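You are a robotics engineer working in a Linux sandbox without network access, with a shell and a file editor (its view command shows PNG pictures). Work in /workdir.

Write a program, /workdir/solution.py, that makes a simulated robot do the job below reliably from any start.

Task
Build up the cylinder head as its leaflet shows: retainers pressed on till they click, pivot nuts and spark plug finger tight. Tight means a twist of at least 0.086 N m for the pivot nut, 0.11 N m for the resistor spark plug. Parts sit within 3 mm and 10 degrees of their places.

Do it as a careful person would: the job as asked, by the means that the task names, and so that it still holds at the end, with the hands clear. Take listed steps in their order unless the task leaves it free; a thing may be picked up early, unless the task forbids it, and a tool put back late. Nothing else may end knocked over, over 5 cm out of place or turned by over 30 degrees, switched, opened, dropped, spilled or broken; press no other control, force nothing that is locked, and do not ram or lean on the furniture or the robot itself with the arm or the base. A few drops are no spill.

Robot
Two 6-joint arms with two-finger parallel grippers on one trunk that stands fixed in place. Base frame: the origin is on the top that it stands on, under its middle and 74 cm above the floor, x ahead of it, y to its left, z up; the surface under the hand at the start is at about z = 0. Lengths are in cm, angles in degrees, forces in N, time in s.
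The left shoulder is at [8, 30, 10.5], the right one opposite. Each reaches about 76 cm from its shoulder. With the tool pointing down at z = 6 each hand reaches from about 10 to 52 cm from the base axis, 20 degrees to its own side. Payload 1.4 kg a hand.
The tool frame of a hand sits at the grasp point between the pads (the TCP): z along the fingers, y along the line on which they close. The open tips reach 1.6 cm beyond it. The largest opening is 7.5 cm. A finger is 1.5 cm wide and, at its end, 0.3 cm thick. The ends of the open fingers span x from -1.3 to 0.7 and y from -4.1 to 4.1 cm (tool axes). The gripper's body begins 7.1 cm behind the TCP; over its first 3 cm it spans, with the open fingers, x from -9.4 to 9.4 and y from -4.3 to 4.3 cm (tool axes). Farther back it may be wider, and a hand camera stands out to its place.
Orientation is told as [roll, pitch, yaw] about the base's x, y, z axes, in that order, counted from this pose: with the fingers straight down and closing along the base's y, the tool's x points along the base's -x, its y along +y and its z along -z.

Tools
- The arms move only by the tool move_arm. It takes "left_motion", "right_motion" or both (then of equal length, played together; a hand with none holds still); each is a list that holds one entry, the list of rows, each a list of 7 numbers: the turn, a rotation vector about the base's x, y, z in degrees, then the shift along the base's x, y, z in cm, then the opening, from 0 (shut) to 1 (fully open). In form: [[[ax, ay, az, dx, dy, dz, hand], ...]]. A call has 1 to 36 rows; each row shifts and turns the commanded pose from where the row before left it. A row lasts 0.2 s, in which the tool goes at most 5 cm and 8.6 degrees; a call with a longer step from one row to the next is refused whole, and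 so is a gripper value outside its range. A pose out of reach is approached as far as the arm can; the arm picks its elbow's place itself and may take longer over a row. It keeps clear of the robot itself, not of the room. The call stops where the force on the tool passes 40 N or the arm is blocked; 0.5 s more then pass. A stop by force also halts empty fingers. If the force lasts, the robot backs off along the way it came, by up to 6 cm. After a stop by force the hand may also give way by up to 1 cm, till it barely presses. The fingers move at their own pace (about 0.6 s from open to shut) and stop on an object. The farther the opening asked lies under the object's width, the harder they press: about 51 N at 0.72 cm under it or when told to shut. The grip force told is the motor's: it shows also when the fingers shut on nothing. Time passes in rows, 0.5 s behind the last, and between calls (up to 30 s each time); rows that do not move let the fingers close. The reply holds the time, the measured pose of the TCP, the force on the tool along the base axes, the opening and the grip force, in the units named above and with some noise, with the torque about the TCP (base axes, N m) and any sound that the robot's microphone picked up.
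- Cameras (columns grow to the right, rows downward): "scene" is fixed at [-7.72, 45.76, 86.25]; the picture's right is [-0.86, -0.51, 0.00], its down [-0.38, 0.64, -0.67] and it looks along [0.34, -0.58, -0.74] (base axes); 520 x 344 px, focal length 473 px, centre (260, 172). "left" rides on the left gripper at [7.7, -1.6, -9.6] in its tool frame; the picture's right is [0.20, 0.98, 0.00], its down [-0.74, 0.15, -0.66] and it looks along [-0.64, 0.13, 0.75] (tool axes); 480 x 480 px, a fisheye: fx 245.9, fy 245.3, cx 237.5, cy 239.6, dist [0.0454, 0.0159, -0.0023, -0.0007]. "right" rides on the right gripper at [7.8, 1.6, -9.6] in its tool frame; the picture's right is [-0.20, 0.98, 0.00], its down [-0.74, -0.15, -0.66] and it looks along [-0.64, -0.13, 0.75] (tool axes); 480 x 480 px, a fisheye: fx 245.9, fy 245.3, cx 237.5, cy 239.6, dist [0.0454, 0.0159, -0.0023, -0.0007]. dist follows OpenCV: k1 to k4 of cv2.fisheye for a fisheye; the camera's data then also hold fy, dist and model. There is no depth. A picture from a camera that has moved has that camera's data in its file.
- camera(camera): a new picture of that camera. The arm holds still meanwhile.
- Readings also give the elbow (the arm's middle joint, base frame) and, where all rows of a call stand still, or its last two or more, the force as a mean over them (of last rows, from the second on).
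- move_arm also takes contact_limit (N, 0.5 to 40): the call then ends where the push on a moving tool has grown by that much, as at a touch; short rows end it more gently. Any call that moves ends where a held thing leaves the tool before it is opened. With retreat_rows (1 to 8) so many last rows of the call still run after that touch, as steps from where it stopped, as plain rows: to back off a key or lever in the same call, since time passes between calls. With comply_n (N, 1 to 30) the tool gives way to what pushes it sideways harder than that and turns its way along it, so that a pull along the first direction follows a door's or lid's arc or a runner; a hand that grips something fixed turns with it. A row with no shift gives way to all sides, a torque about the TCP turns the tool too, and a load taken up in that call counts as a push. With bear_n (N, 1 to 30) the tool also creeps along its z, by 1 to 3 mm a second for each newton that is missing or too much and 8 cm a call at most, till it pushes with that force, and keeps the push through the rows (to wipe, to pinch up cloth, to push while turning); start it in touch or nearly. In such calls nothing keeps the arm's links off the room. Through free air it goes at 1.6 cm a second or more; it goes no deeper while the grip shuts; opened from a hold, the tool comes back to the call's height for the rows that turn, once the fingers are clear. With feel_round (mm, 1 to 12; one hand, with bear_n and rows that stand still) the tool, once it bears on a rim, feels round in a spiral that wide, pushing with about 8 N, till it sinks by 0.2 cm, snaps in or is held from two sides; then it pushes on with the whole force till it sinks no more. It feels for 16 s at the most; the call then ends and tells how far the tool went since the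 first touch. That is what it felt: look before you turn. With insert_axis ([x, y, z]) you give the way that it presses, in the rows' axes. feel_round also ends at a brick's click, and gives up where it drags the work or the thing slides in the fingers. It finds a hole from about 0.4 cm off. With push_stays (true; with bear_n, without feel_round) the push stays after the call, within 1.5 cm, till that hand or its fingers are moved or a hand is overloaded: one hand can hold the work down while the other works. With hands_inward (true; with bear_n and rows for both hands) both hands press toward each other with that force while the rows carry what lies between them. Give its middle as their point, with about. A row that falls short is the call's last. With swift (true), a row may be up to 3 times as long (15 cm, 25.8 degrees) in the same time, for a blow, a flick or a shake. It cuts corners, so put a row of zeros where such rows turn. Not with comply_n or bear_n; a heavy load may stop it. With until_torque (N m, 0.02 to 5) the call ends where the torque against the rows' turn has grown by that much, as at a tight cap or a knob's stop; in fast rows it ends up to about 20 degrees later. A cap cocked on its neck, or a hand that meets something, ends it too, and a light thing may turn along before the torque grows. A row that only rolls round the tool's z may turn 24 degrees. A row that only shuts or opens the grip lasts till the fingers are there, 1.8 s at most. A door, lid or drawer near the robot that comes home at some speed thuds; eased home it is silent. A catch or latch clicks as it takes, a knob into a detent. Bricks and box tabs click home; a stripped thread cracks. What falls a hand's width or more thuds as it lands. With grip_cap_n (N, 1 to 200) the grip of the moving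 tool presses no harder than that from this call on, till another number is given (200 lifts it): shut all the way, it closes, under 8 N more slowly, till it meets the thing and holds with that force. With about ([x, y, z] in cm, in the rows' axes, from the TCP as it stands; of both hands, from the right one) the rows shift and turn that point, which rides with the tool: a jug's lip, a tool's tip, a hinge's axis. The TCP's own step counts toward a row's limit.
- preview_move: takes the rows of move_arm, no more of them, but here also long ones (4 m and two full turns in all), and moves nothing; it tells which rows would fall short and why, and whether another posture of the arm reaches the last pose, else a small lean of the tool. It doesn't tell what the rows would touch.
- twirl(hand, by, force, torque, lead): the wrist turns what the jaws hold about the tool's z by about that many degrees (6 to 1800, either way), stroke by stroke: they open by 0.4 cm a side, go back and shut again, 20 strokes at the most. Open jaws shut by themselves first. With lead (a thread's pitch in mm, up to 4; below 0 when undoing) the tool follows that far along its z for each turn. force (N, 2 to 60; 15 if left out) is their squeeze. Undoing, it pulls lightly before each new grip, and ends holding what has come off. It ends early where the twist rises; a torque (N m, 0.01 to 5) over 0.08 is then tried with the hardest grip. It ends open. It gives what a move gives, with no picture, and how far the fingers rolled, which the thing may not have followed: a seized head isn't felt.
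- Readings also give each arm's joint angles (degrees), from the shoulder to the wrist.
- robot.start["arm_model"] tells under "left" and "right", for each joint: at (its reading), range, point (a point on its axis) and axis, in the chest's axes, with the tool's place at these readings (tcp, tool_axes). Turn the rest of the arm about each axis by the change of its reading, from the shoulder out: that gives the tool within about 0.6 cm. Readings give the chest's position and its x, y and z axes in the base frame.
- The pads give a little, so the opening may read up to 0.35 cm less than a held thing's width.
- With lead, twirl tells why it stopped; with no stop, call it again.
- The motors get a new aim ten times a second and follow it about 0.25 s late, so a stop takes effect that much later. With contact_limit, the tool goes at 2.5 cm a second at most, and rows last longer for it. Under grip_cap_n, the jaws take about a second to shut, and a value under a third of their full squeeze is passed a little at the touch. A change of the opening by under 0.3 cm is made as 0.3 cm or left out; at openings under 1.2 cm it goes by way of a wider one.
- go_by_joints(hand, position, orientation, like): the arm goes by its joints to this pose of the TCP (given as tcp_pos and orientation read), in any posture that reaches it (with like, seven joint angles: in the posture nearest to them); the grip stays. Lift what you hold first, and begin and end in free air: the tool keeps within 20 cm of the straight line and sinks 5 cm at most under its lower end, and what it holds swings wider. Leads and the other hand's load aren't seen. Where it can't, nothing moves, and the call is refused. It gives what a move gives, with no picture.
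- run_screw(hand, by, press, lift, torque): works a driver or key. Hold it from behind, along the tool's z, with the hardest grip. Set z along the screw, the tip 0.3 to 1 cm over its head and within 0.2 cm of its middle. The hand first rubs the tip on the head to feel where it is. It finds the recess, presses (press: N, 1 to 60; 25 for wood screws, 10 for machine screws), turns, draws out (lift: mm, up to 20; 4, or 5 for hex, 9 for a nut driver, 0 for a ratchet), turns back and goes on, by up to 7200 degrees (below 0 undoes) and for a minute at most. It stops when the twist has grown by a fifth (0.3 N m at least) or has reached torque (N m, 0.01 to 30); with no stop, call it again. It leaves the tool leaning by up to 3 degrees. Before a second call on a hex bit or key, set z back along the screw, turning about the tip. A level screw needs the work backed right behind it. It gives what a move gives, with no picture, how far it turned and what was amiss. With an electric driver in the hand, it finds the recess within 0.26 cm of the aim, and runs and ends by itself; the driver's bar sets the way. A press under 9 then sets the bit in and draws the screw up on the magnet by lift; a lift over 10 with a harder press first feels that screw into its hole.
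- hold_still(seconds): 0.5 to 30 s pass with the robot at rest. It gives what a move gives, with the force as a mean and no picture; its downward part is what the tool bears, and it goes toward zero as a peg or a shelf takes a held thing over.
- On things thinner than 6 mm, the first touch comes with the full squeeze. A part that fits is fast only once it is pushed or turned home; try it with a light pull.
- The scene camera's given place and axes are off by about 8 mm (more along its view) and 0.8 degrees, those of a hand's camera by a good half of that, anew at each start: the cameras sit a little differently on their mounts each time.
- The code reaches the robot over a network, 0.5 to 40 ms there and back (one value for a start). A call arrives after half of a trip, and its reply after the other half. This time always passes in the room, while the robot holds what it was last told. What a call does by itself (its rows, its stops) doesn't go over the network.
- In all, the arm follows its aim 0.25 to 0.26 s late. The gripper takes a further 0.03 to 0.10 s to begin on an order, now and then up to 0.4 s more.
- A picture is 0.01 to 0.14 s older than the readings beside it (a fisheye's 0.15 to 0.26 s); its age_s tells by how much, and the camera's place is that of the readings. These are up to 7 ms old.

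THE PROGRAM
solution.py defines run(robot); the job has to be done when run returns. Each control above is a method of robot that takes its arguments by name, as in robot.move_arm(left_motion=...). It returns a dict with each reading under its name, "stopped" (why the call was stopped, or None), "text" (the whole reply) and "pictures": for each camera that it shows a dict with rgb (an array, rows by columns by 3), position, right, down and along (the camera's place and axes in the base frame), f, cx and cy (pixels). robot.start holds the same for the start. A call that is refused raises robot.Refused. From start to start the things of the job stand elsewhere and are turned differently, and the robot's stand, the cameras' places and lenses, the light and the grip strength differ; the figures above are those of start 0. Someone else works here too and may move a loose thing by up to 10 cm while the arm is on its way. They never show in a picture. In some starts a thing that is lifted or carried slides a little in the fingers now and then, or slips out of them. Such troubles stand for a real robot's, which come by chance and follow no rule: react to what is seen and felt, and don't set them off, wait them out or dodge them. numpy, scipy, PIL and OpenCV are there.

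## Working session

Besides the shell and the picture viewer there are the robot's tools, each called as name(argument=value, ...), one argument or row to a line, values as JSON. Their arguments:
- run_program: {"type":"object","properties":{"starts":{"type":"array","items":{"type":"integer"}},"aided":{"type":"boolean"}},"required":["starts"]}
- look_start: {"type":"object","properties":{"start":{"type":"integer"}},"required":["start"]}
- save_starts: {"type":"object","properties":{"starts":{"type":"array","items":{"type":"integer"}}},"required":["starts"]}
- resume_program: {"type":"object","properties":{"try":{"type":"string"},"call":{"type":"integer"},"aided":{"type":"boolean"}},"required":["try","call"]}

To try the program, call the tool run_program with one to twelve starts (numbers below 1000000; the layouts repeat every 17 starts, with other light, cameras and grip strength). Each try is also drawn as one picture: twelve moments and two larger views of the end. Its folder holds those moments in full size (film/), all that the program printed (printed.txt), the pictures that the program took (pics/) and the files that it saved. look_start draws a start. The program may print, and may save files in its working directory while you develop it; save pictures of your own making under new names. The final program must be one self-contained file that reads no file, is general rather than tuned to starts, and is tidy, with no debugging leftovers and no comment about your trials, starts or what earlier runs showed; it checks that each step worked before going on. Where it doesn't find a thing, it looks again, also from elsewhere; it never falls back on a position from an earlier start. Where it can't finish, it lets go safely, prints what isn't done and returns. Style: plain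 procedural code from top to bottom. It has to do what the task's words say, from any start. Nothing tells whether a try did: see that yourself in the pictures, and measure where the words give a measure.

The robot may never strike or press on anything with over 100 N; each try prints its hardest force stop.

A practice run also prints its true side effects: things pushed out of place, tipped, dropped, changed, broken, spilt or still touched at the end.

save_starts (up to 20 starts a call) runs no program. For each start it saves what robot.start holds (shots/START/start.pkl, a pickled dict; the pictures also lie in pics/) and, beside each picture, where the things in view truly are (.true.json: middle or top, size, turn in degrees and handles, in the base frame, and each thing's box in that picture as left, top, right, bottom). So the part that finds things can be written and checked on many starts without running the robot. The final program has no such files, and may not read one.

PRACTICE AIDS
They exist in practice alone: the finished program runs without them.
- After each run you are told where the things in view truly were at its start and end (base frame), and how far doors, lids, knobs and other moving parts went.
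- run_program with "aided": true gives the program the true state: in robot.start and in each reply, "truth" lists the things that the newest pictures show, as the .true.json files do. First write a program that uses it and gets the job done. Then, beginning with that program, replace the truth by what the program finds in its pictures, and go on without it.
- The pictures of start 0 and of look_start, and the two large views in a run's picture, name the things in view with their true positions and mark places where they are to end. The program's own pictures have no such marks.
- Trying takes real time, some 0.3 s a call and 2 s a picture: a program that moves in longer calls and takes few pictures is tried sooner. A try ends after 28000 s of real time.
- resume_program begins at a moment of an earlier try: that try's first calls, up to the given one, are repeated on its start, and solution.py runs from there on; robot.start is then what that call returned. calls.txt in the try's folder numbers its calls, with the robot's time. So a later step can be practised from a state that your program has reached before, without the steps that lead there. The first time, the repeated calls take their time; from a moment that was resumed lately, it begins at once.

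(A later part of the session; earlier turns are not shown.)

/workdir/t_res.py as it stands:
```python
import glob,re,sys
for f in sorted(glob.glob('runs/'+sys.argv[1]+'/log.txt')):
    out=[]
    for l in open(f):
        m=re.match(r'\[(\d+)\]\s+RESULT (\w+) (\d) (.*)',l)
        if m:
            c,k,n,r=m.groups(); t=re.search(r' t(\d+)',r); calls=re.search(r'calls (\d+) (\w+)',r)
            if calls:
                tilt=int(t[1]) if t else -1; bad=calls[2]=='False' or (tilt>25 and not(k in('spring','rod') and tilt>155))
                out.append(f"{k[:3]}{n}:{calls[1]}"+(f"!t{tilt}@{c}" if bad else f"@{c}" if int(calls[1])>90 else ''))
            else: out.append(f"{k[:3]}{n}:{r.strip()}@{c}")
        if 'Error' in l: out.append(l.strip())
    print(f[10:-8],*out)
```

```bash
cd /workdir && ls && wc -l src/*.py && cat solution.py && python3 t_res.py '045_*' | cut -c1-400
```

```text
__pycache__
ba.py
ba_fing.pkl
ba_fing.py
ba_head.pkl
ba_head.py
ba_parts.py
bb.py
build.sh
cal1.pkl
cal1.py
cal2.py
ck
core.py
crop.py
dev.py
dv.py
dv_old.py
dv_old2.py
e1.py
e2.py
e3.py
e4.py
e5.py
e6.py
e7.py
e8.py
ed.py
fall.pkl
fall2.pkl
fall7.pkl
first.py
hand3.pkl
kin.py
lg.sh
models.py
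mont.py
p.py
p1.txt
p2.txt
pics
plan_new.txt
plan_old.txt
pr.sh
probe2.pkl
pv.py
rp.py
runs
sfm0.pkl
sfm0.py
shots
show.py
solution.py
springs.pkl
src
src_029
src_030
src_031
src_032
src_034
src_037
src_038
src_042
src_old
stand.pkl
start0
sv.py
t1.py
t10.py
t11.py
t12.py
t13.py
t14.py
t15.py
t16.py
t17.py
t2.py
t3.py
t4.py
t5.py
t6.py
t7.py
t8.py
t9.py
t_blue.py
t_body.py
t_ck.py
t_coil.py
t_col.py
t_drift.py
t_drift2.py
t_drift3.py
t_drift4.py
t_elb.py
t_fall.py
t_fall2.py
t_fall3.py
t_fall4.py
t_fall5.py
t_fall6.py
t_fall7.py
t_fallm.py
t_gate.py
t_hand.py
t_hand2.py
t_hand3.py
t_hand4.py
t_head.py
t_head2.py
t_insp.py
t_l3.py
t_lag.py
t_leaf.py
t_lean.py
t_level.py
t_lost.py
t_odd.sh
t_part.py
t_pinch.py
t_plan.py
t_probe.py
t_probe2.py
t_probe3.py
t_probe4.py
t_raw.py
t_res.py
t_rev.py
t_rev2.py
t_rim.py
t_rod.py
t_route.py
t_seat.py
t_seen.py
t_self.py
t_self2.py
t_slips.py
t_sp6.py
t_spot.py
t_spot2.py
t_spring.py
t_spring2.py
t_spring3.py
t_spring4.py
t_spring5.py
t_st.py
t_st2.py
t_tight.py
t_watch.py
t_wig.py
v
vis.py
x_drop.py
x_right.py
x_sync.py
x_wig.py
zoom.py
   194 src/a_base.py
   214 src/b_shapes.py
   295 src/c_see.py
   234 src/d_move.py
   243 src/e_find.py
   175 src/e_survey.py
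   196 src/f_plan.py
   304 src/g_handle.py
   317 src/h_fit.py
  2172 total
import sys; sys.path.insert(0,'/workdir')
from x_right import run
tart103 gui0:35 gui1:36 gui2:36!t0@208 nut0:57 nut1:48 nut2:32 nut3:49 roc0:40 roc1:87 spr0:15 spr1:182!t44@755 spr0:32 spr1:40 plu0:38 plu1:43 plu2:42 plu3:22 rod0:17 rod1:23 ret0:17 ret1:86 gui0:29 gui1:90
tart104 rod0:16 rod1:19 spr0:17 spr1:38 spr0:18 spr1:45 gui0:36 gui1:28 gui2:28 gui3:31 plu0:17 plu1:42 plu2:22 plu3:26 ret0:16 ret1:39 ret2:78 roc0:17 roc1:110@803 nut0:19 nut1:40 nut2:29 nut3:27 rod0:14 rod1:79 spr0:16 spr1:29 spr0:31 spr1:50 gui0:19 gui1:28 gui2:117@1368
tart105 spr0:20 spr1:50 plu0:37 plu1:24 plu2:63 roc0:42 roc1:46 roc2:33 roc3:77 spr0:19 spr1:36 rod0:13 rod1:21 nut0:19 nut1:30 nut2:52 nut3:83 gui0:36 gui1:110@978 ret0:18 ret1:44 ret2:77 spr0:21 spr1:32 plu0:23!t91@1227 plu1:20!t91@1251 plu2:48!t91@1304 plu3:60!t91@1368
tart106 spr0:20 spr1:38 nut0:22 nut1:84 rod0:15 rod1:19 ret0:15 ret1:92@445 spr0:27 spr1:29 plu0:40 plu1:22 plu2:21 plu3:43 gui0:43 gui1:NOT FETCHED 13@726 roc0:no seat@741 spr0:23 spr1:30 nut0:18 nut1:32 nut2:28 nut3:53 rod0:14 rod1:19 ret0:15 ret1:75 spr0:26 spr1:no seat@1181 plu0:26 plu1:69 gui0:NOT FETCHED 10@1298 roc0:57 roc1:51 roc2:28 roc3:36
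tart107 nut0:18 nut1:96@194 gui0:42 gui1:15 gui2:33 gui3:56 spr0:16 spr1:55 ret0:20 ret1:43 ret2:83 plu0:18!t92@630 plu1:24!t92@659 plu2:NOT FETCHED 385@1048 rod0:15 rod1:24 roc0:17 roc1:114@1233 spr0:16 spr1:33 nut0:17 nut1:54 nut2:49 nut3:56
tart108 plu0:22 plu1:23 plu2:21 plu3:26 nut0:17 nut1:39 nut2:33 nut3:34 spr0:87 spr1:209@669 ret0:22 ret1:86 roc0:16 roc1:88 gui0:19 gui1:38 gui2:32 gui3:201@1212 spr0:27 spr1:35 rod0:19 rod1:20
tart109 plu0:36 plu1:41 plu2:20 plu3:27 spr0:20 spr1:40 nut0:18 nut1:41 nut2:50 nut3:28 rod0:16 rod1:23 gui0:37 gui1:137@676 spr0:17 spr1:27 ret0:17 ret1:85 roc0:17 roc1:42 roc2:28 roc3:29 plu0:19 plu1:30 plu2:41 plu3:18 spr0:19 spr1:45 nut0:19 nut1:32 nut2:43 nut3:32
tart110 gui0:19 gui1:28 gui2:31 gui3:29 rod0:15 rod1:21 spr0:20 spr1:42 nut0:28 nut1:46 nut2:408@843 spr0:38 spr1:33 plu0:42 plu1:27 plu2:19 plu3:20 roc0:15 roc1:96@1176 ret0:21 ret1:89
tart111 rod0:16 rod1:21 gui0:45 gui1:15 gui2:33 gui3:81 plu0:16 plu1:50 plu2:22 plu3:20 spr0:18 spr1:45 spr0:17 spr1:44 roc0:18 roc1:61 ret0:20 ret1:NOT FETCHED 247@979 nut0:39!t90@1018 nut1:58!t90@1080 nut2:31!t90@1116 nut3:41!t90@1162 rod0:13 rod1:20 gui0:18 gui1:35 gui2:81
tart112 spr0:18 spr1:79 ret0:17 ret1:88 gui0:16 gui1:141@479 plu0:45 plu1:29 plu2:21 plu3:NOT FETCHED 20@614 roc0:22 roc1:65 nut0:15 nut1:40 nut2:54 nut3:30 spr0:19 spr1:33 rod0:18 rod1:19 spr0:19 spr1:41 ret0:16 ret1:151@1225 gui0:23 gui1:209@1467
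tart113 spr0:18 spr1:44 gui0:46 gui1:27 gui2:31 gui3:80 spr0:29 spr1:31 plu0:39 plu1:42 plu2:44 plu3:18 ret0:17 ret1:41 ret2:73 rod0:15 rod1:25 roc0:19 roc1:70 nut0:40 nut1:41 nut2:133@1095 spr0:20 spr1:31 gui0:21 gui1:27 gui2:185@1406
tart114 spr0:16 spr1:52 ret0:21 ret1:113@336 gui0:42 gui1:131@520 plu0:17 plu1:71 spr0:30 spr1:41 rod0:17 rod1:38 roc0:18 roc1:no seat@907 nut0:21 nut1:43 nut2:30 nut3:32 spr0:19 spr1:31 ret0:19 ret1:91@1228 gui0:17 gui1:261@1517
```

```bash
cd /workdir && cat src/g_handle.py
```

```text
# ---------------------------------------------------------------- taking parts from the table

def holds(hand):
    thing = ARM[hand]["held"]
    return thing is not None and width_now(hand) > 0.5 * thing["width"]


def slid_to(thing, in_hand):
    """The nearest pose in the hand to which a part gets by sliding along the pads and swinging between them."""
    slid = to_step(at(z=-1) @ in_hand @ inv(at(z=-1) @ thing["gripped"])) * [1, 0, 1, 0, 1, 0]
    return at(z=1) @ from_step(slid) @ at(z=-1) @ thing["gripped"]


def slides_seen(views, thing, form):
    """The poses in the hand to which the views suggest that a part has slid and swung, the likeliest first."""
    back, found = inv(ARM[views[0][0]["hand"]]["mount"]), []
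    slides = np.mgrid[-1.5:1.51:0.1, 0:1, -1.5:1.51:0.1].reshape(3, -1).T
    if len(views) == 1:
        slides = slides[abs(slides @ unit(inv(back)[:3, 3])) < 0.2]
    for swing in range(-36, 37, 6 if thing["kind"] == "rod" else 12):
        start, scores = at(z=1) @ ry(swing) @ at(z=-1) @ thing["gripped"], -0.05 * norm(slides, axis=1) - 0.002 * abs(swing)
        for number, (view, link, screens) in enumerate(views):
            edge = edge_points(view, form, link @ back @ start, [] if number else screens, 2)
            if len(edge["pixels"]) >= 8:
                scores = scores + shift_scores(view, edge, slides @ start[:3, :3] @ edge_slopes(view, link @ back @ start, edge)[:, :3].T)
        for _ in range(3):
            found.append((scores.max(), at(*slides[scores.argmax()]) @ start))
            scores[norm(slides - slides[scores.argmax()], axis=1) < 0.35] = -1
    return [pose for _, pose in sorted(found, key=lambda result: -result[0])]


def see_in_hand(view, others=()):
    """Corrects the pose of the held part in the hand. Gives how much the views speak for it."""
    mount, thing = ARM[view["hand"]]["mount"], ARM[view["hand"]]["held"]
    form, screens, rest = thing.get("detail", thing["shape"]), screens_in(view, [thing]), thing["gripped"]
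    views, blind, found = [(view, np.eye(4), screens), *others], not others and thing["kind"] == "rod", []
    trust = trust_in(at(z=-1) @ rest, 0.15, 0.06, 0.15 if others else 0.03, 0.7, 0.3 if blind else 2.5, 0.7)
    for start, prior in [(thing["in_hand"], rest)] + [(start, start) for start in slides_seen(views, thing, form)[:0 if blind else 10]]:
        pose = mount @ fit(view, form, inv(mount) @ start, trust, screens, (2, 1, 0.6), inv(mount) @ prior, 1.5, others)[0]
        moved = to_step(at(z=-1) @ pose @ inv(at(z=-1) @ rest))
        untouched = distances_to(hand_shape(round(view["width"] + 0.1, 1)), carry(pose, thing["shape"]["dots"])).min() > 0.15
        doubt = min(0.03 * norm(moved[:3]) + 0.006 * norm(moved[3:]), 0.2) + 0.03 * (prior is not rest) + untouched
        found.append((evidence(views, form, inv(mount) @ pose) - doubt, pose))
    merit, pose = max(found, key=lambda result: result[0])
    if merit > -0.2 * len(views):
        thing["in_hand"], moved = pose, to_step(inv(rest) @ pose)
        if moved @ trust @ moved > 12 and not blind:
            thing["gripped"] = slid_to(thing, pose)
    return merit


def see_flipped(view, others):
    """Whether the views show the held part end for end or upside down from what was thought. If so, that is noted."""
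    see_in_hand(view, others)
    thing, back = ARM[view["hand"]]["held"], inv(ARM[view["hand"]]["mount"])
    form, middle, screens = thing["shape"], at(*thing["shape"]["middle"]), screens_in(view, [thing])
    views, flips = [(view, np.eye(4), screens), *others], middle @ np.array([rx(180), ry(180), rz(180)]) @ inv(middle)
    poses = [fit(view, form, back @ thing["in_hand"] @ flip, within(0.3, 0.3, 0.3, 2, 4, 2), screens, (3, 2, 1, 0.6), None, 1.5, others)[0]
             for flip in flips[:3 if len(PARTS[thing["kind"]]["turns"]) == 1 else 1]]
    gains = np.array([evidence(views, form, pose) for pose in poses]) - evidence(views, form, back @ thing["in_hand"])
    if gains.max() > 0.14:
        thing.update(in_hand=inv(back) @ poses[gains.argmax()], gripped=thing["gripped"] @ flips[gains.argmax()])
    return gains.max() > 0.14


def weigh_ends(view, thing, score):
    """Notes a part on the table as lying the other way round if, over all views so far, it scores better so."""
    middle = at(*middle_of(thing))
    turned, camera = middle @ rz(180) @ inv(middle) @ thing["pose"], camera_of(view)
    pose, rival, _ = search(view, thing["shape"], [inv(camera) @ turned], trust_on_table(thing["kind"], turned),
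                            screens_in(view, [thing]), 12, gap=1.5)
    thing["lead"] = thing.get("lead", 0) + score - rival
    if thing["lead"] < -0.03:
        thing.update(pose=camera @ pose, lead=-thing["lead"])


def see_on_table(view, thing, reach):
    """Corrects the pose of a part that rests on the table or in the stand. False if it isn't there."""
    if "hole" in thing:
        return see_in_stand(view, thing, reach) > 0.45
    camera, form, screens = camera_of(view), thing["shape"], screens_in(view, [thing])
    trust = trust_on_table(thing["kind"], thing["pose"])
    pose, score, _ = search(view, form, [inv(camera) @ thing["pose"]], trust, screens, reach, gap=1.5)
    if thing["kind"] == "spring":
        pose, coil_score, thing["detail"] = fit_coil(view, pose, trust, screens)
        score = max(score, coil_score)
    metal = metal_in(colours_on_table(view, [thing])[1], PARTS[thing["kind"]]["brass"])
    there = score > (0.4 if norm((camera @ pose - thing["pose"])[:2, 3]) < 2 else 0.52) and metal[silhouette(view, form, pose)].mean() > 0.3
    if there:
        thing["pose"] = camera @ pose
        if thing["kind"] in ("rocker", "nut"):
            weigh_ends(view, thing, score)
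    return there


def weigh_rests(view, thing):
    """For each rest of a part, how well a close view bears it out, and the part's pose then. Empty if the view shows no part."""
    kind, form, camera, screens = thing["kind"], thing["shape"], camera_of(view), screens_in(view, loose_things())
    (bare, colours), found = colours_on_table(view, loose_things()), []
    near = [(norm(onto_level(view, [patch.mean(axis=0)], 0.8)[0] - middle_of(thing)), patch)
            for patch in patches(metal_in(colours, PARTS[kind]["brass"]) & bare, 150)]
    distance, patch = min(near, key=lambda offer: offer[0], default=(np.inf, None))
    for number, rest in enumerate(PARTS[kind]["rests"] if distance < 3 else ()):
        guesses, trust, rated = lying_at(view, patch, kind, rest), trust_on_table(kind, rest), []
        for half in np.array_split(guesses, min(len(guesses), 2)):
            pose, score, _ = search(view, form, half, trust, screens, 12, count=4, gap=1.5)
            merit = fit_coil(view, pose, trust, screens)[1] if kind == "spring" else likeness(view, form, pose, screens) + 0.3 * score
            rated.append((merit - PARTS[kind].get("plain", 0) * (number == 0), camera @ pose))
        found.append(max(rated, key=lambda result: result[0]))
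    return found


def close_views(hand, thing, count):
    """Takes up to count pictures of a part on the table, from as near as there is room and from different sides."""
    uniform, views, room = JOB["random"].uniform, [], room_for(hand)
    turns = downward(uniform(-180, 180, 800), uniform(-15, 45, 800))
    postures = joints_for(hand, at(*middle_of(thing)[:2], 4.5 + 9 * np.linspace(0, 1, 800) ** 2) @ turns @ at(1, 0, -0.9))
    for posture in postures[leeway(hand, postures) > 4]:
        view = view_from(hand, posture)
        camera = camera_of(view)
        if (len(views) < count and all(norm((camera - camera_of(taken))[:3, 3]) > 4 for taken in views)
                and gap_at(hand, posture, room, FULL_OPENING) > 1.5
                and shown_share(view, thing["shape"], inv(camera) @ thing["pose"], screens_in(view, loose_things(), 0.5)) > 0.97
                and travel(hand, true_pose(hand, posture), FULL_OPENING)):
            views.append(look(hand))
    return views


def inspect(thing):
    """Looks closely at a part that may have fallen, to tell how it rests."""
    found = []
    for hand in sorted(HANDS, key=lambda hand: abs(norm(middle_of(thing)[:2] - ARM[hand]["base"]) - 30)):
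        if len(found) < 2:
            park(other_than(hand))
            found += filter(None, [weigh_rests(view, thing) for view in close_views(hand, thing, 3)])
    if found:
        scores = np.array([[score for score, _ in fits] for fits in found])
        rest = scores.sum(axis=0).argmax()
        thing.update(pose=found[scores[:, rest].argmax()][rest][1], merit=2)
    thing["inspected"] = True


def feel_table(hand, thing):
    """Touches the table beside a part, and corrects the part's pose along the line of sight by the height found."""
    corners = hand_shape(round(width_now(hand), 1))["corners"]
    depth = carry(tool_now(hand), corners)[:, 2].min() + 0.8
    sight = middle_of(thing) - (tool_now(hand) @ ARM[hand]["mount"])[:3, 3]
    plausible = 1.1 if "failures" in thing or middle_of(thing)[2] > 0.7 else 0.7
    if not lower(hand, depth) or abs(table := carry(tool_now(hand), corners)[:, 2].min()) > plausible:
        return False
    thing.update(pose=at(*sight * table / sight[2]) @ thing["pose"], level=table)
    return lower(hand, -depth)


def reach_for(hand, thing, grasp):
    """Brings the open fingers round a part. False if it isn't where it was thought or they don't get down beside it."""
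    planned = thing["pose"] @ grasp["reaching"]
    for reach in (25, 8, 5):
        if not see_on_table(look(hand), thing, reach):
            thing["missed"] = True
            return False
        tool = thing["pose"] @ grasp["reaching"]
        moved = to_step(inv(planned) @ tool)
        if norm(moved[:3]) > 2 or norm(moved[3:]) > 12:
            return False
        if not (slide(hand, at(z=2.9) @ tool) if reach == 25 else settle(hand, at(z=2.6) @ tool, tolerance=0.025 * reach, tries=4) < 0.45):
            return False
        if reach == 8 and "hole" not in thing and not feel_table(hand, thing):
            return False
    for most in (3.3, 0.6):
        if (tool_now(hand) - tool)[2, 3] > 0.12:
            lower(hand, min((tool_now(hand) - tool)[2, 3], most))
    if grasp["low"]:
        lower(hand, 0.6)
    return norm((inv(tool_now(hand)) @ tool)[:3, 3] * [1, 1, 1.4]) < 0.55


def pick(hand, thing, grasp):
    """Takes a part with a grasp and lifts it. False if the fingers don't get hold of it."""
    arm, opening, lift = ARM[hand], opening_for(grasp["width"]), LIFT + ("hole" in thing)
    park(other_than(hand))
    if not travel(hand, at(z=LIFT) @ thing["pose"] @ grasp["reaching"], opening):
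        return False
    if reach_for(hand, thing, grasp):
        set_grip(hand, 0, 4, grip_cap_n=PARTS[thing["kind"]]["force"])
        if abs(width_now(hand) + 0.12 - grasp["width"]) < 0.35:
            offset = (inv(tool_now(hand)) @ thing["pose"] - inv(grasp["reaching"]))[:3, 3]
            gripped = at(*offset * [1, 0, 1]) @ inv(grasp["holding"])
            thing.update(in_hand=gripped, gripped=gripped, width=grasp["width"])
            for fact in ("level", "hole", "failures"):
                thing.pop(fact, None)
            thing.setdefault("merit", 2)
            arm["held"] = thing
            rise(hand, lift)
            return True
        set_grip(hand, opening, 2)
    thing["pose"] = at(z=-thing.pop("level", 0)) @ thing["pose"]
    rise(hand, max(0, (at(z=LIFT) @ thing["pose"] @ grasp["reaching"] - tool_now(hand))[2, 3]))
    return False


def let_go(hand, height):
    """Opens the fingers and lifts them away."""
    thing = ARM[hand]["held"]
    set_grip(hand, opening_for(thing["width"]), 2)
    ARM[hand]["held"] = None
    rise(hand, height)


def set_down(hand, pose):
    """Lets the held part go at a pose on the table or just over it. False if the hand doesn't get there with it."""
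    thing = ARM[hand]["held"]
    park(other_than(hand))
    if not travel(hand, at(z=LIFT) @ pose @ inv(thing["in_hand"])) or not holds(hand):
        return False
    slide(hand, at(z=-0.5) @ pose @ inv(thing["in_hand"]), 0.5)
    follow(hand, [joints_now(hand)])
    fall = carry(pose, thing["shape"]["corners"])[:, 2].min()
    thing["pose"] = at(*(place_of(thing) - pose)[:2, 3]) @ pose
    let_go(hand, LIFT)
    if fall > 0.3 or askew(thing["kind"], pose) > 4 or not see_on_table(look(hand), thing, 15):
        lose(thing, middle_of(thing), fallen=True)
    return True


def lose(thing, place, fallen=False):
    """Takes a part off the list, to be sought round a place; one that has fallen may lie in any way."""
    forget(thing)
    JOB["fallen"] |= {thing["kind"]} if fallen else set()
    JOB["lost"].append(([thing["kind"]], place))


def empty_hand(hand):
    """Lays down what a hand still holds, or notes that it has lost it."""
    thing = ARM[hand]["held"]
    if holds(hand):
        poses, costs = releases(thing["kind"], thing["in_hand"], thing["width"])
        poses, room = open_places(thing)[:, None] @ poses, room_for(hand, drops=())
        costs = costs + strain(hand, poses @ inv(thing["in_hand"]), (0, LIFT)) + 0.005 * np.arange(len(poses))[:, None]
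        poses = poses.reshape(-1, 4, 4)[np.argsort(costs, axis=None)[:min(np.isfinite(costs).sum(), 150)]]
        roomy = [pose for pose in poses if crowding(hand, pose @ inv(thing["in_hand"]), (0, LIFT), room, opening_for(thing["width"])) == 0]
        for pose in roomy[:6]:
            if not holds(hand) or set_down(hand, pose):
                break
    if ARM[hand]["held"] and not holds(hand):
        ARM[hand]["held"] = None
        lose(thing, tool_now(hand)[:3, 3], fallen=True)
        set_grip(hand, opening_for(thing["width"]), 8)


def make_room(thing):
    """Lays a part that can't be fitted from where it is in the open, or else the nearest loose one. False if none can be taken."""
    for other in sorted(loose_things(), key=lambda other: norm(middle_of(other) - middle_of(thing))):
        hand, grasp = choose_clearing(other) if norm(middle_of(other) - middle_of(thing)) < 12 else (None, None)
        if hand:
            if not pick(hand, other, grasp):
                shun_grasp(hand, other, grasp)
            empty_hand(hand)
            return True
    return False


def fetch(kind, place):
    """Gets a part of a kind into a hand that can fit it at a place. Gives that hand, or None."""
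    doubted = False
    for _ in range(30):
        for hand in HANDS:
            if ARM[hand]["held"]:
                return hand if ARM[hand]["held"]["kind"] == kind else None
        for thing in [thing for thing in THINGS if thing.get("missed")]:
            lose(thing, middle_of(thing), fallen=thing["kind"] in ("rod", "spring"))
        while JOB["lost"]:
            survey(*JOB["lost"].pop())
        spare = [thing for thing in things_of(kind) if "on_head" not in thing]
        if not spare:
            JOB["fallen"].add(kind)
            survey([kind], head_pose()[:3, 3])
            spare = [thing for thing in things_of(kind) if "on_head" not in thing]
        if not spare:
            return None
        for thing in spare if kind in JOB["fallen"] and len(PARTS[kind]["rests"]) > 1 else ():
            if "inspected" not in thing:
                inspect(thing)
        plans = [(*choose_move(thing, place), thing, thing["pose"]) for thing in spare]
        for thing in [thing for thing in spare if "length" in PARTS[kind] and abs(thing["pose"][2, 2]) < 0.5]:
            thing["pose"] = thing["pose"] @ at(z=PARTS[kind]["length"]) @ rx(180)
            plans.append((*choose_move(thing, place), thing, thing["pose"]))
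        _, hand, grasp, pose, thing, thing["pose"] = min(plans, key=lambda plan: plan[0])
        if hand is None and not doubted and "hole" not in thing:
            doubted = thing["missed"] = True
        elif hand is None:
            if not make_room(thing):
                return None
        elif not pick(hand, thing, grasp):
            shun_grasp(hand, thing, grasp)
        elif pose is None and holds(hand):
            return hand
        else:
            if holds(hand) and not set_down(hand, pose):
                shun(hand, pose @ grasp["holding"])
            empty_hand(hand)
    return None
```

```bash
cd /workdir && cat src/h_fit.py
```

```text
# ---------------------------------------------------------------- fitting parts on the head

def watch(hand, thing, across, drops):
    """Sets a hand's camera to look at a part on or over the head, across the line of sight of a hand's camera.

    The other arm may then sink by each of the drops.
    """
    target = np.maximum(place_of(thing)[:3, 3] - [0, 0, 1], [-np.inf, -np.inf, DECK + 1])
    sight, room = unit(target - (tool_now(across) @ ARM[across]["mount"])[:3, 3]), room_for(hand, drops=drops)
    postures = viewpoints(hand, target, 17, 30, 10000, (0, 65))
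    rays = target - (true_pose(hand, postures) @ ARM[hand]["mount"])[:, :3, 3]
    merits = norm(np.cross(sight, unit(rays)), axis=1) ** 2 / norm(rays, axis=1) * (abs(unit(rays)[:, 2] + 0.5) < 0.25)
    offers = []
    for merit, posture in sorted(zip(merits, postures), key=lambda offer: -offer[0]):
        if merit > 0 and len(offers) < 30 and gap_at(hand, posture, room, FULL_OPENING) > 2:
            view = view_from(hand, posture)
            back, screens = inv(camera_of(view)), screens_in(view, [thing, *things_of("head")])
            shares = [shown_share(view, seen["shape"], back @ place_of(seen), screens) for seen in (thing, *things_of("head"))]
            offers.append((merit * shares[0] * shares[1], posture))
    for _, posture in sorted(offers, key=lambda offer: -offer[0])[:4]:
        if travel(hand, true_pose(hand, posture), FULL_OPENING) and see_head(look(hand), learn=True):
            return True
    return False


def look_at_head(hand, watched, thing):
    """A view by a hand, and the further views that fit takes: that of the other hand if it watches."""
    own = look(hand)
    see_head(own)
    if not watched:
        return own, []
    side = look(other_than(hand))
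    link = inv(camera_of(side)) @ ARM[side["hand"]]["head"] @ inv(ARM[hand]["head"]) @ camera_of(own)
    return own, [(side, link, screens_in(side, [thing]))]


def locate(hand, watched):
    """The held part's pose on the head, as the cameras show it."""
    see_in_hand(*look_at_head(hand, watched, ARM[hand]["held"]))
    return held_on_head(hand)


def see_seated(hand, thing, watched):
    """The share of its edges that a part shows at its place on the head; zero if it is off that place."""
    own, others = look_at_head(hand, watched, thing)
    seat, form = inv(camera_of(own)) @ ARM[hand]["head"] @ thing["on_head"], thing.get("detail", thing["shape"])
    pose, score, _ = fit(own, form, seat, within(0.15, 0.15, 0.3, 3, 3, 10), screens_in(own, [thing]), (3, 2, 1, 0.6), gap=1.5, others=others)
    offset = to_step(inv(seat) @ pose)
    return score * (norm(offset[:2]) < 0.6 and -0.7 < offset[2] < 0.35)


def seated(hand, thing, watched, likely):
    """Whether a part is at its place on the head, as seen from here or from elsewhere. An unlikely one has to show well twice."""
    scores = [0, see_seated(hand, thing, watched)]
    for attempt in range(4):
        if (max(scores) if likely else sorted(scores)[-2] - 0.05) > PARTS[thing["kind"]]["shows"]:
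            return True
        park(other_than(hand))
        if attempt < 3 and watch(hand, thing, hand, (0,)):
            scores.append(see_seated(hand, thing, False))
    return False


def held_on_head(hand):
    return inv(ARM[hand]["head"]) @ place_of(ARM[hand]["held"])


def tool_for(hand, seat, height):
    """The tool's pose that has the held part straight over its seat at a height."""
    return ARM[hand]["head"] @ at(z=height - seat[2, 3]) @ seat @ inv(ARM[hand]["held"]["in_hand"])


def align(hand, seat, height, watched):
    """Brings the held part straight over its seat at a height."""
    for attempt in range(6):
        seen = locate(hand, watched)
        if attempt and norm((seen - seat)[:2, 3]) < 0.06 + 0.015 * attempt and abs(seen[2, 3] - height) < 0.3 and norm(seen[:2, 2]) < 0.03:
            return
        if holds(hand):
            settle(hand, tool_for(hand, seat, height), ARM[hand]["held"]["in_hand"][:3, 3], 0.07)


def wiggle(hand, seat, radius, lift):
    """Moves the held part to and fro across its seat's axis, in turning directions, while it sinks slowly from so far above."""
    tool, heights = tool_now(hand), np.arange(lift, -1, -0.012)
    shift = ARM[hand]["head"][:3, :2] @ (seat - held_on_head(hand))[:2, 3]
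    strokes = np.arange(len(heights))[::-1] / 6
    follow(hand, joints_for(hand, at(*shift) @ at(*radius * np.sin(np.pi * strokes) * [np.cos(0.6 * strokes), np.sin(0.6 * strokes)], heights) @ tool))


def pass_gates(hand, seat, watched):
    """Lowers the aligned part past each height at which it may catch, wiggling it where it does. True once it is down."""
    part = PARTS[ARM[hand]["held"]["kind"]]
    for gate in part["gates"]:
        if not lower(hand, max(held_on_head(hand)[2, 3] - gate + 0.9, 0)):
            return False
        for radius, lift in ((0.5 * ("tight" in part), -0.3), (0.6, 0.7), (0.85, 0.7)):
            if radius:
                wiggle(hand, seat, radius, lift)
            seen = locate(hand, watched)
            if not holds(hand) or norm((seen - seat)[:2, 3]) > 0.6 or norm(seen[:2, 2]) > 0.2:
                return False
            if seen[2, 3] < gate - (0.45 if "tight" in part and radius < 0.8 else 0.28):
                break
        else:
            return False
    return True


def choose_seat(hand, place):
    """The pose on the head in which a hand best fits the part that it holds, or None if it reaches none."""
    thing, room = ARM[hand]["held"], room_for(hand, drops=())
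    part, seats = PARTS[thing["kind"]], seats_at(thing["kind"], place)
    tools, rises = head_pose() @ seats @ inv(thing["in_hand"]), (0, part["gates"][0] - part["seat"] + 1.5)
    costs = [cost + min(crowding(hand, tool, rises, room, opening_for(thing["width"])), 50) if cost < np.inf else cost
             for cost, tool in zip(strain(hand, tools, rises), tools)]
    return seats[np.argmin(costs)] if min(costs) < np.inf else None


def insert(hand, seat):
    """Lowers the held part onto its seat and lets it go. False if it doesn't get there: it is then lifted off again, or lost."""
    arm, thing = ARM[hand], ARM[hand]["held"]
    hover, arm["head"] = PARTS[thing["kind"]]["gates"][0] + 0.55, head_pose()
    way = hover + 1 - seat[2, 3]
    park(other_than(hand))
    if not travel(hand, tool_for(hand, seat, hover + 1)) or not holds(hand):
        return False
    see_head(look(hand), learn=True)
    watched = watch(other_than(hand), thing, hand, (-3, 0, way / 2, way))
    if watched and "length" not in PARTS[thing["kind"]] and see_flipped(*look_at_head(hand, watched, thing)):
        empty_hand(hand)
        return False
    for _ in range(3):
        align(hand, seat, hover, watched)
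        down = holds(hand) and pass_gates(hand, seat, watched)
        if holds(hand) and not down:
            slide(hand, at(z=hover + 1 - held_on_head(hand)[2, 3]) @ tool_now(hand), 0.5)
        if down or not holds(hand):
            rising = max(hover - held_on_head(hand)[2, 3], 2.5)
            thing["on_head"] = at(z=-2.8) @ seat if thing["kind"] == "rod" else seat
            let_go(hand, rising)
            if seated(hand, thing, watched, down):
                return True
            lose(thing, middle_of(thing), fallen=True)
            break
        if strain(hand, tool_for(hand, seat, seat[2, 3]), (0, way)) == np.inf:
            break
    return False


def pressing_turns(hand, place):
    """The turns of the tool over a retainer, the point of the fingertips that presses in each, and what each costs."""
    turns = downward(*np.mgrid[0:360:15, 10:31:5].reshape(2, -1))
    tip, room = np.array([0.6, 0, 1.46]), room_for(hand, drops=())
    room = cKDTree(room.data[norm(carry(inv(head_pose()), room.data)[:, :2] - place, axis=1) > 1.3])
    tools = head_pose() @ at(*place, 11.6) @ turns @ at(*-tip)
    costs = [cost + crowding(hand, tool, (0, 3), room, 1.15) + 0.005 * norm(to_step(inv(tool_now(hand)) @ tool)[3:]) if cost < np.inf else cost
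             for cost, tool in zip(strain(hand, tools, (0, 4)), tools)]
    return turns, tip, np.array(costs)


def bear_down(hand, point):
    """Pushes straight down with a point of the tool, ever harder, till something clicks, and eases off. True if it clicked."""
    arm, joints, clicks = ARM[hand], joints_now(hand), JOB["clicks"]
    start = read_joints(hand, arm["command"])
    lever = carry(read_pose(hand, joints + 0.01 * np.eye(6)), [point])[:, 0, 2] - carry(read_pose(hand, joints), [point])[0, 2]
    for force in (5, 10, 15, 20, 25, 30, 34, 38):
        command = read_pose(hand, start - force * np.degrees(lever) / STIFFNESS)
        if not send(hand, between(arm["command"], command, 4), [arm["grip"]] * 4) or JOB["clicks"] > clicks:
            break
    send(hand, between(arm["command"], read_pose(hand, start), 8), [arm["grip"]] * 8)
    return JOB["clicks"] > clicks


def press(hand, place):
    """Presses a retainer home with the fingertips on both sides of the valve's stem. True once it clicks."""
    turns, tip, costs = pressing_turns(hand, place)
    ARM[hand]["head"] = head_pose()

    def tips_at(height):
        return ARM[hand]["head"] @ at(*place, height) @ turn @ at(*-tip)

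    for _ in range(6):
        turn = turns[costs.argmin()]
        costs += 0.5 * (norm(turns - turn, axis=(1, 2)) < 0.7)
        park(other_than(hand))
        if costs.min() < np.inf and travel(hand, tips_at(14.5), 1.15):
            slide(hand, tips_at(13))
            see_head(look(hand))
            clicked = settle(hand, tips_at(13), tip, 0.06) < 0.3 and lower(hand, 1.2) and bear_down(hand, tip)
            slide(hand, tips_at(15.5))
            if clicked:
                return True
    return False


def turning_pose(thing, yaw, lean, height=0.0):
    """The tool's pose on the head that has the pads so high above the hexagon of a nut or the plug."""
    return at(*thing["on_head"][:3, 3]) @ at(z=PARTS[thing["kind"]]["hexagon"] + height) @ downward(yaw, lean) @ at(z=-1.15)


def clearing_height(thing):
    """How high above its hexagon the pads are clear of a part."""
    return thing["shape"]["corners"][:, 2].max() - PARTS[thing["kind"]]["hexagon"] + 1.5


def choose_turn(hand, thing):
    """The cost, the lean, and the yaws from which and by which a hand can best turn a hexagon, stroke by stroke."""
    yaws, drop = np.arange(180, -180, -10), thing["on_head"][2, 3] - PARTS[thing["kind"]]["tight"]
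    opening, room, offers = opening_for(thing["width"]), room_for(hand, [thing], drops=()), []
    for lean in range(5, 41, 5):
        tools = head_pose() @ turning_pose(thing, yaws, lean, -drop)
        costs = np.array([cost + crowding(hand, tool, (0, drop), room, opening) if cost < np.inf else cost
                          for cost, tool in zip(strain(hand, tools, (0, drop + clearing_height(thing))), tools)])
        for first, span in product(range(len(yaws)), (60, 120)):
            offers.append((np.roll(costs, -first)[:span // 10 + 1].max() + 2 * (span < 120), lean, yaws[first], span))
    return min(offers)


def screw(hand, thing, lean, first, span):
    """Turns a nut or the plug till it twice in a row resists more than its twist. True once it does."""
    arm, part, opening = ARM[hand], PARTS[thing["kind"]], opening_for(thing["width"])

    def tool_at(yaw, height):
        return arm["head"] @ turning_pose(thing, yaw, lean, height)

    clear, arm["head"] = clearing_height(thing), head_pose()
    park(other_than(hand))
    if not travel(hand, tool_at(first, clear), opening):
        return False
    see_head(look(hand), learn=True)
    settle(hand, tool_at(first, 0.95))
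    lower(hand, 1)
    resisted = tight = False
    for _ in range(11 * 360 // span):
        set_grip(hand, 0, 3, grip_cap_n=part["force"])
        if width_now(hand) < 0.7 * thing["width"]:
            break
        turns = np.linspace(0, span, 19)[1:]
        follow(hand, joints_for(hand, tool_at(first - turns, -0.35)), until_torque=part["twist"])
        turned = to_step(tool_at(first, 0) @ inv(tool_now(hand)))[5]
        tight, resisted = resisted and bool(JOB["reply"]["stopped"]) and turned < 85, bool(JOB["reply"]["stopped"])
        thing["on_head"] = at(z=max(-PITCH * turned / 360, part["tight"] - thing["on_head"][2, 3])) @ thing["on_head"]
        set_grip(hand, opening, 1)
        if tight:
            break
        follow(hand, joints_for(hand, tool_at(first - np.linspace(turned, 0, int(abs(turned) / 7.5) + 2)[1:], -0.05)))
    set_grip(hand, opening, 1)
    rise(hand, clear)
    return tight


def tighten(thing):
    """Screws a nut or the plug down, in another way each time that fails. True once it is tight and seen to be down."""
    for _ in range(8):
        cost, lean, first, span, hand = min((*choose_turn(hand, thing), hand) for hand in HANDS)
        if cost == np.inf:
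            return False
        if screw(hand, thing, lean, first, span):
            thing["on_head"] = at(z=PARTS[thing["kind"]]["tight"] - thing["on_head"][2, 3]) @ thing["on_head"]
            if seated(hand, thing, False, True):
                return True
        shun(hand, head_pose() @ turning_pose(thing, first - span / 2, lean))
    return False


def fasten(hand, thing, place):
    """Presses a seated retainer home or screws a nut or the plug down. Other parts just rest."""
    if thing["kind"] == "retainer":
        return press(hand, place) or press(other_than(hand), place)
    return "tight" not in PARTS[thing["kind"]] or tighten(thing)


def fit_part(kind, place):
    """One step of the leaflet. True once it is done."""
    for hand in HANDS:
        ARM[hand]["shunned"] = []
    for attempt in range(10):
        hand = fetch(kind, place)
        if hand is None:
            return False
        thing, seat = ARM[hand]["held"], choose_seat(hand, place)
        if seat is not None and insert(hand, seat):
            if fasten(hand, thing, place):
                return True
            if seated(hand, thing, False, False):
                return False
            lose(thing, middle_of(thing), fallen=True)
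        elif seat is not None and holds(hand):
            shun(hand, head_pose() @ seat @ inv(thing["in_hand"]))
        if attempt % 2 or seat is None or not holds(hand):
            empty_hand(hand)
    return False


def find_all():
    """Finds the head, the stand and the loose parts. False if the head or the stand isn't found."""
    views = find_head()
    if not views or not find_stand(views):
        return False
    survey(PARTS, head_pose()[:3, 3], views)
    return True


def run(robot):
    steps = [(kind, place) for kind, part in PARTS.items() for place in part["places"]]
    begin(robot)
    if find_all():
        while steps and fit_part(*steps[0]):
            steps.pop(0)
    for hand in HANDS:
        empty_hand(hand)
        park(hand)
    if steps:
        print("Not done:", ", ".join(PARTS[kind]["name"] for kind, _ in steps))
```

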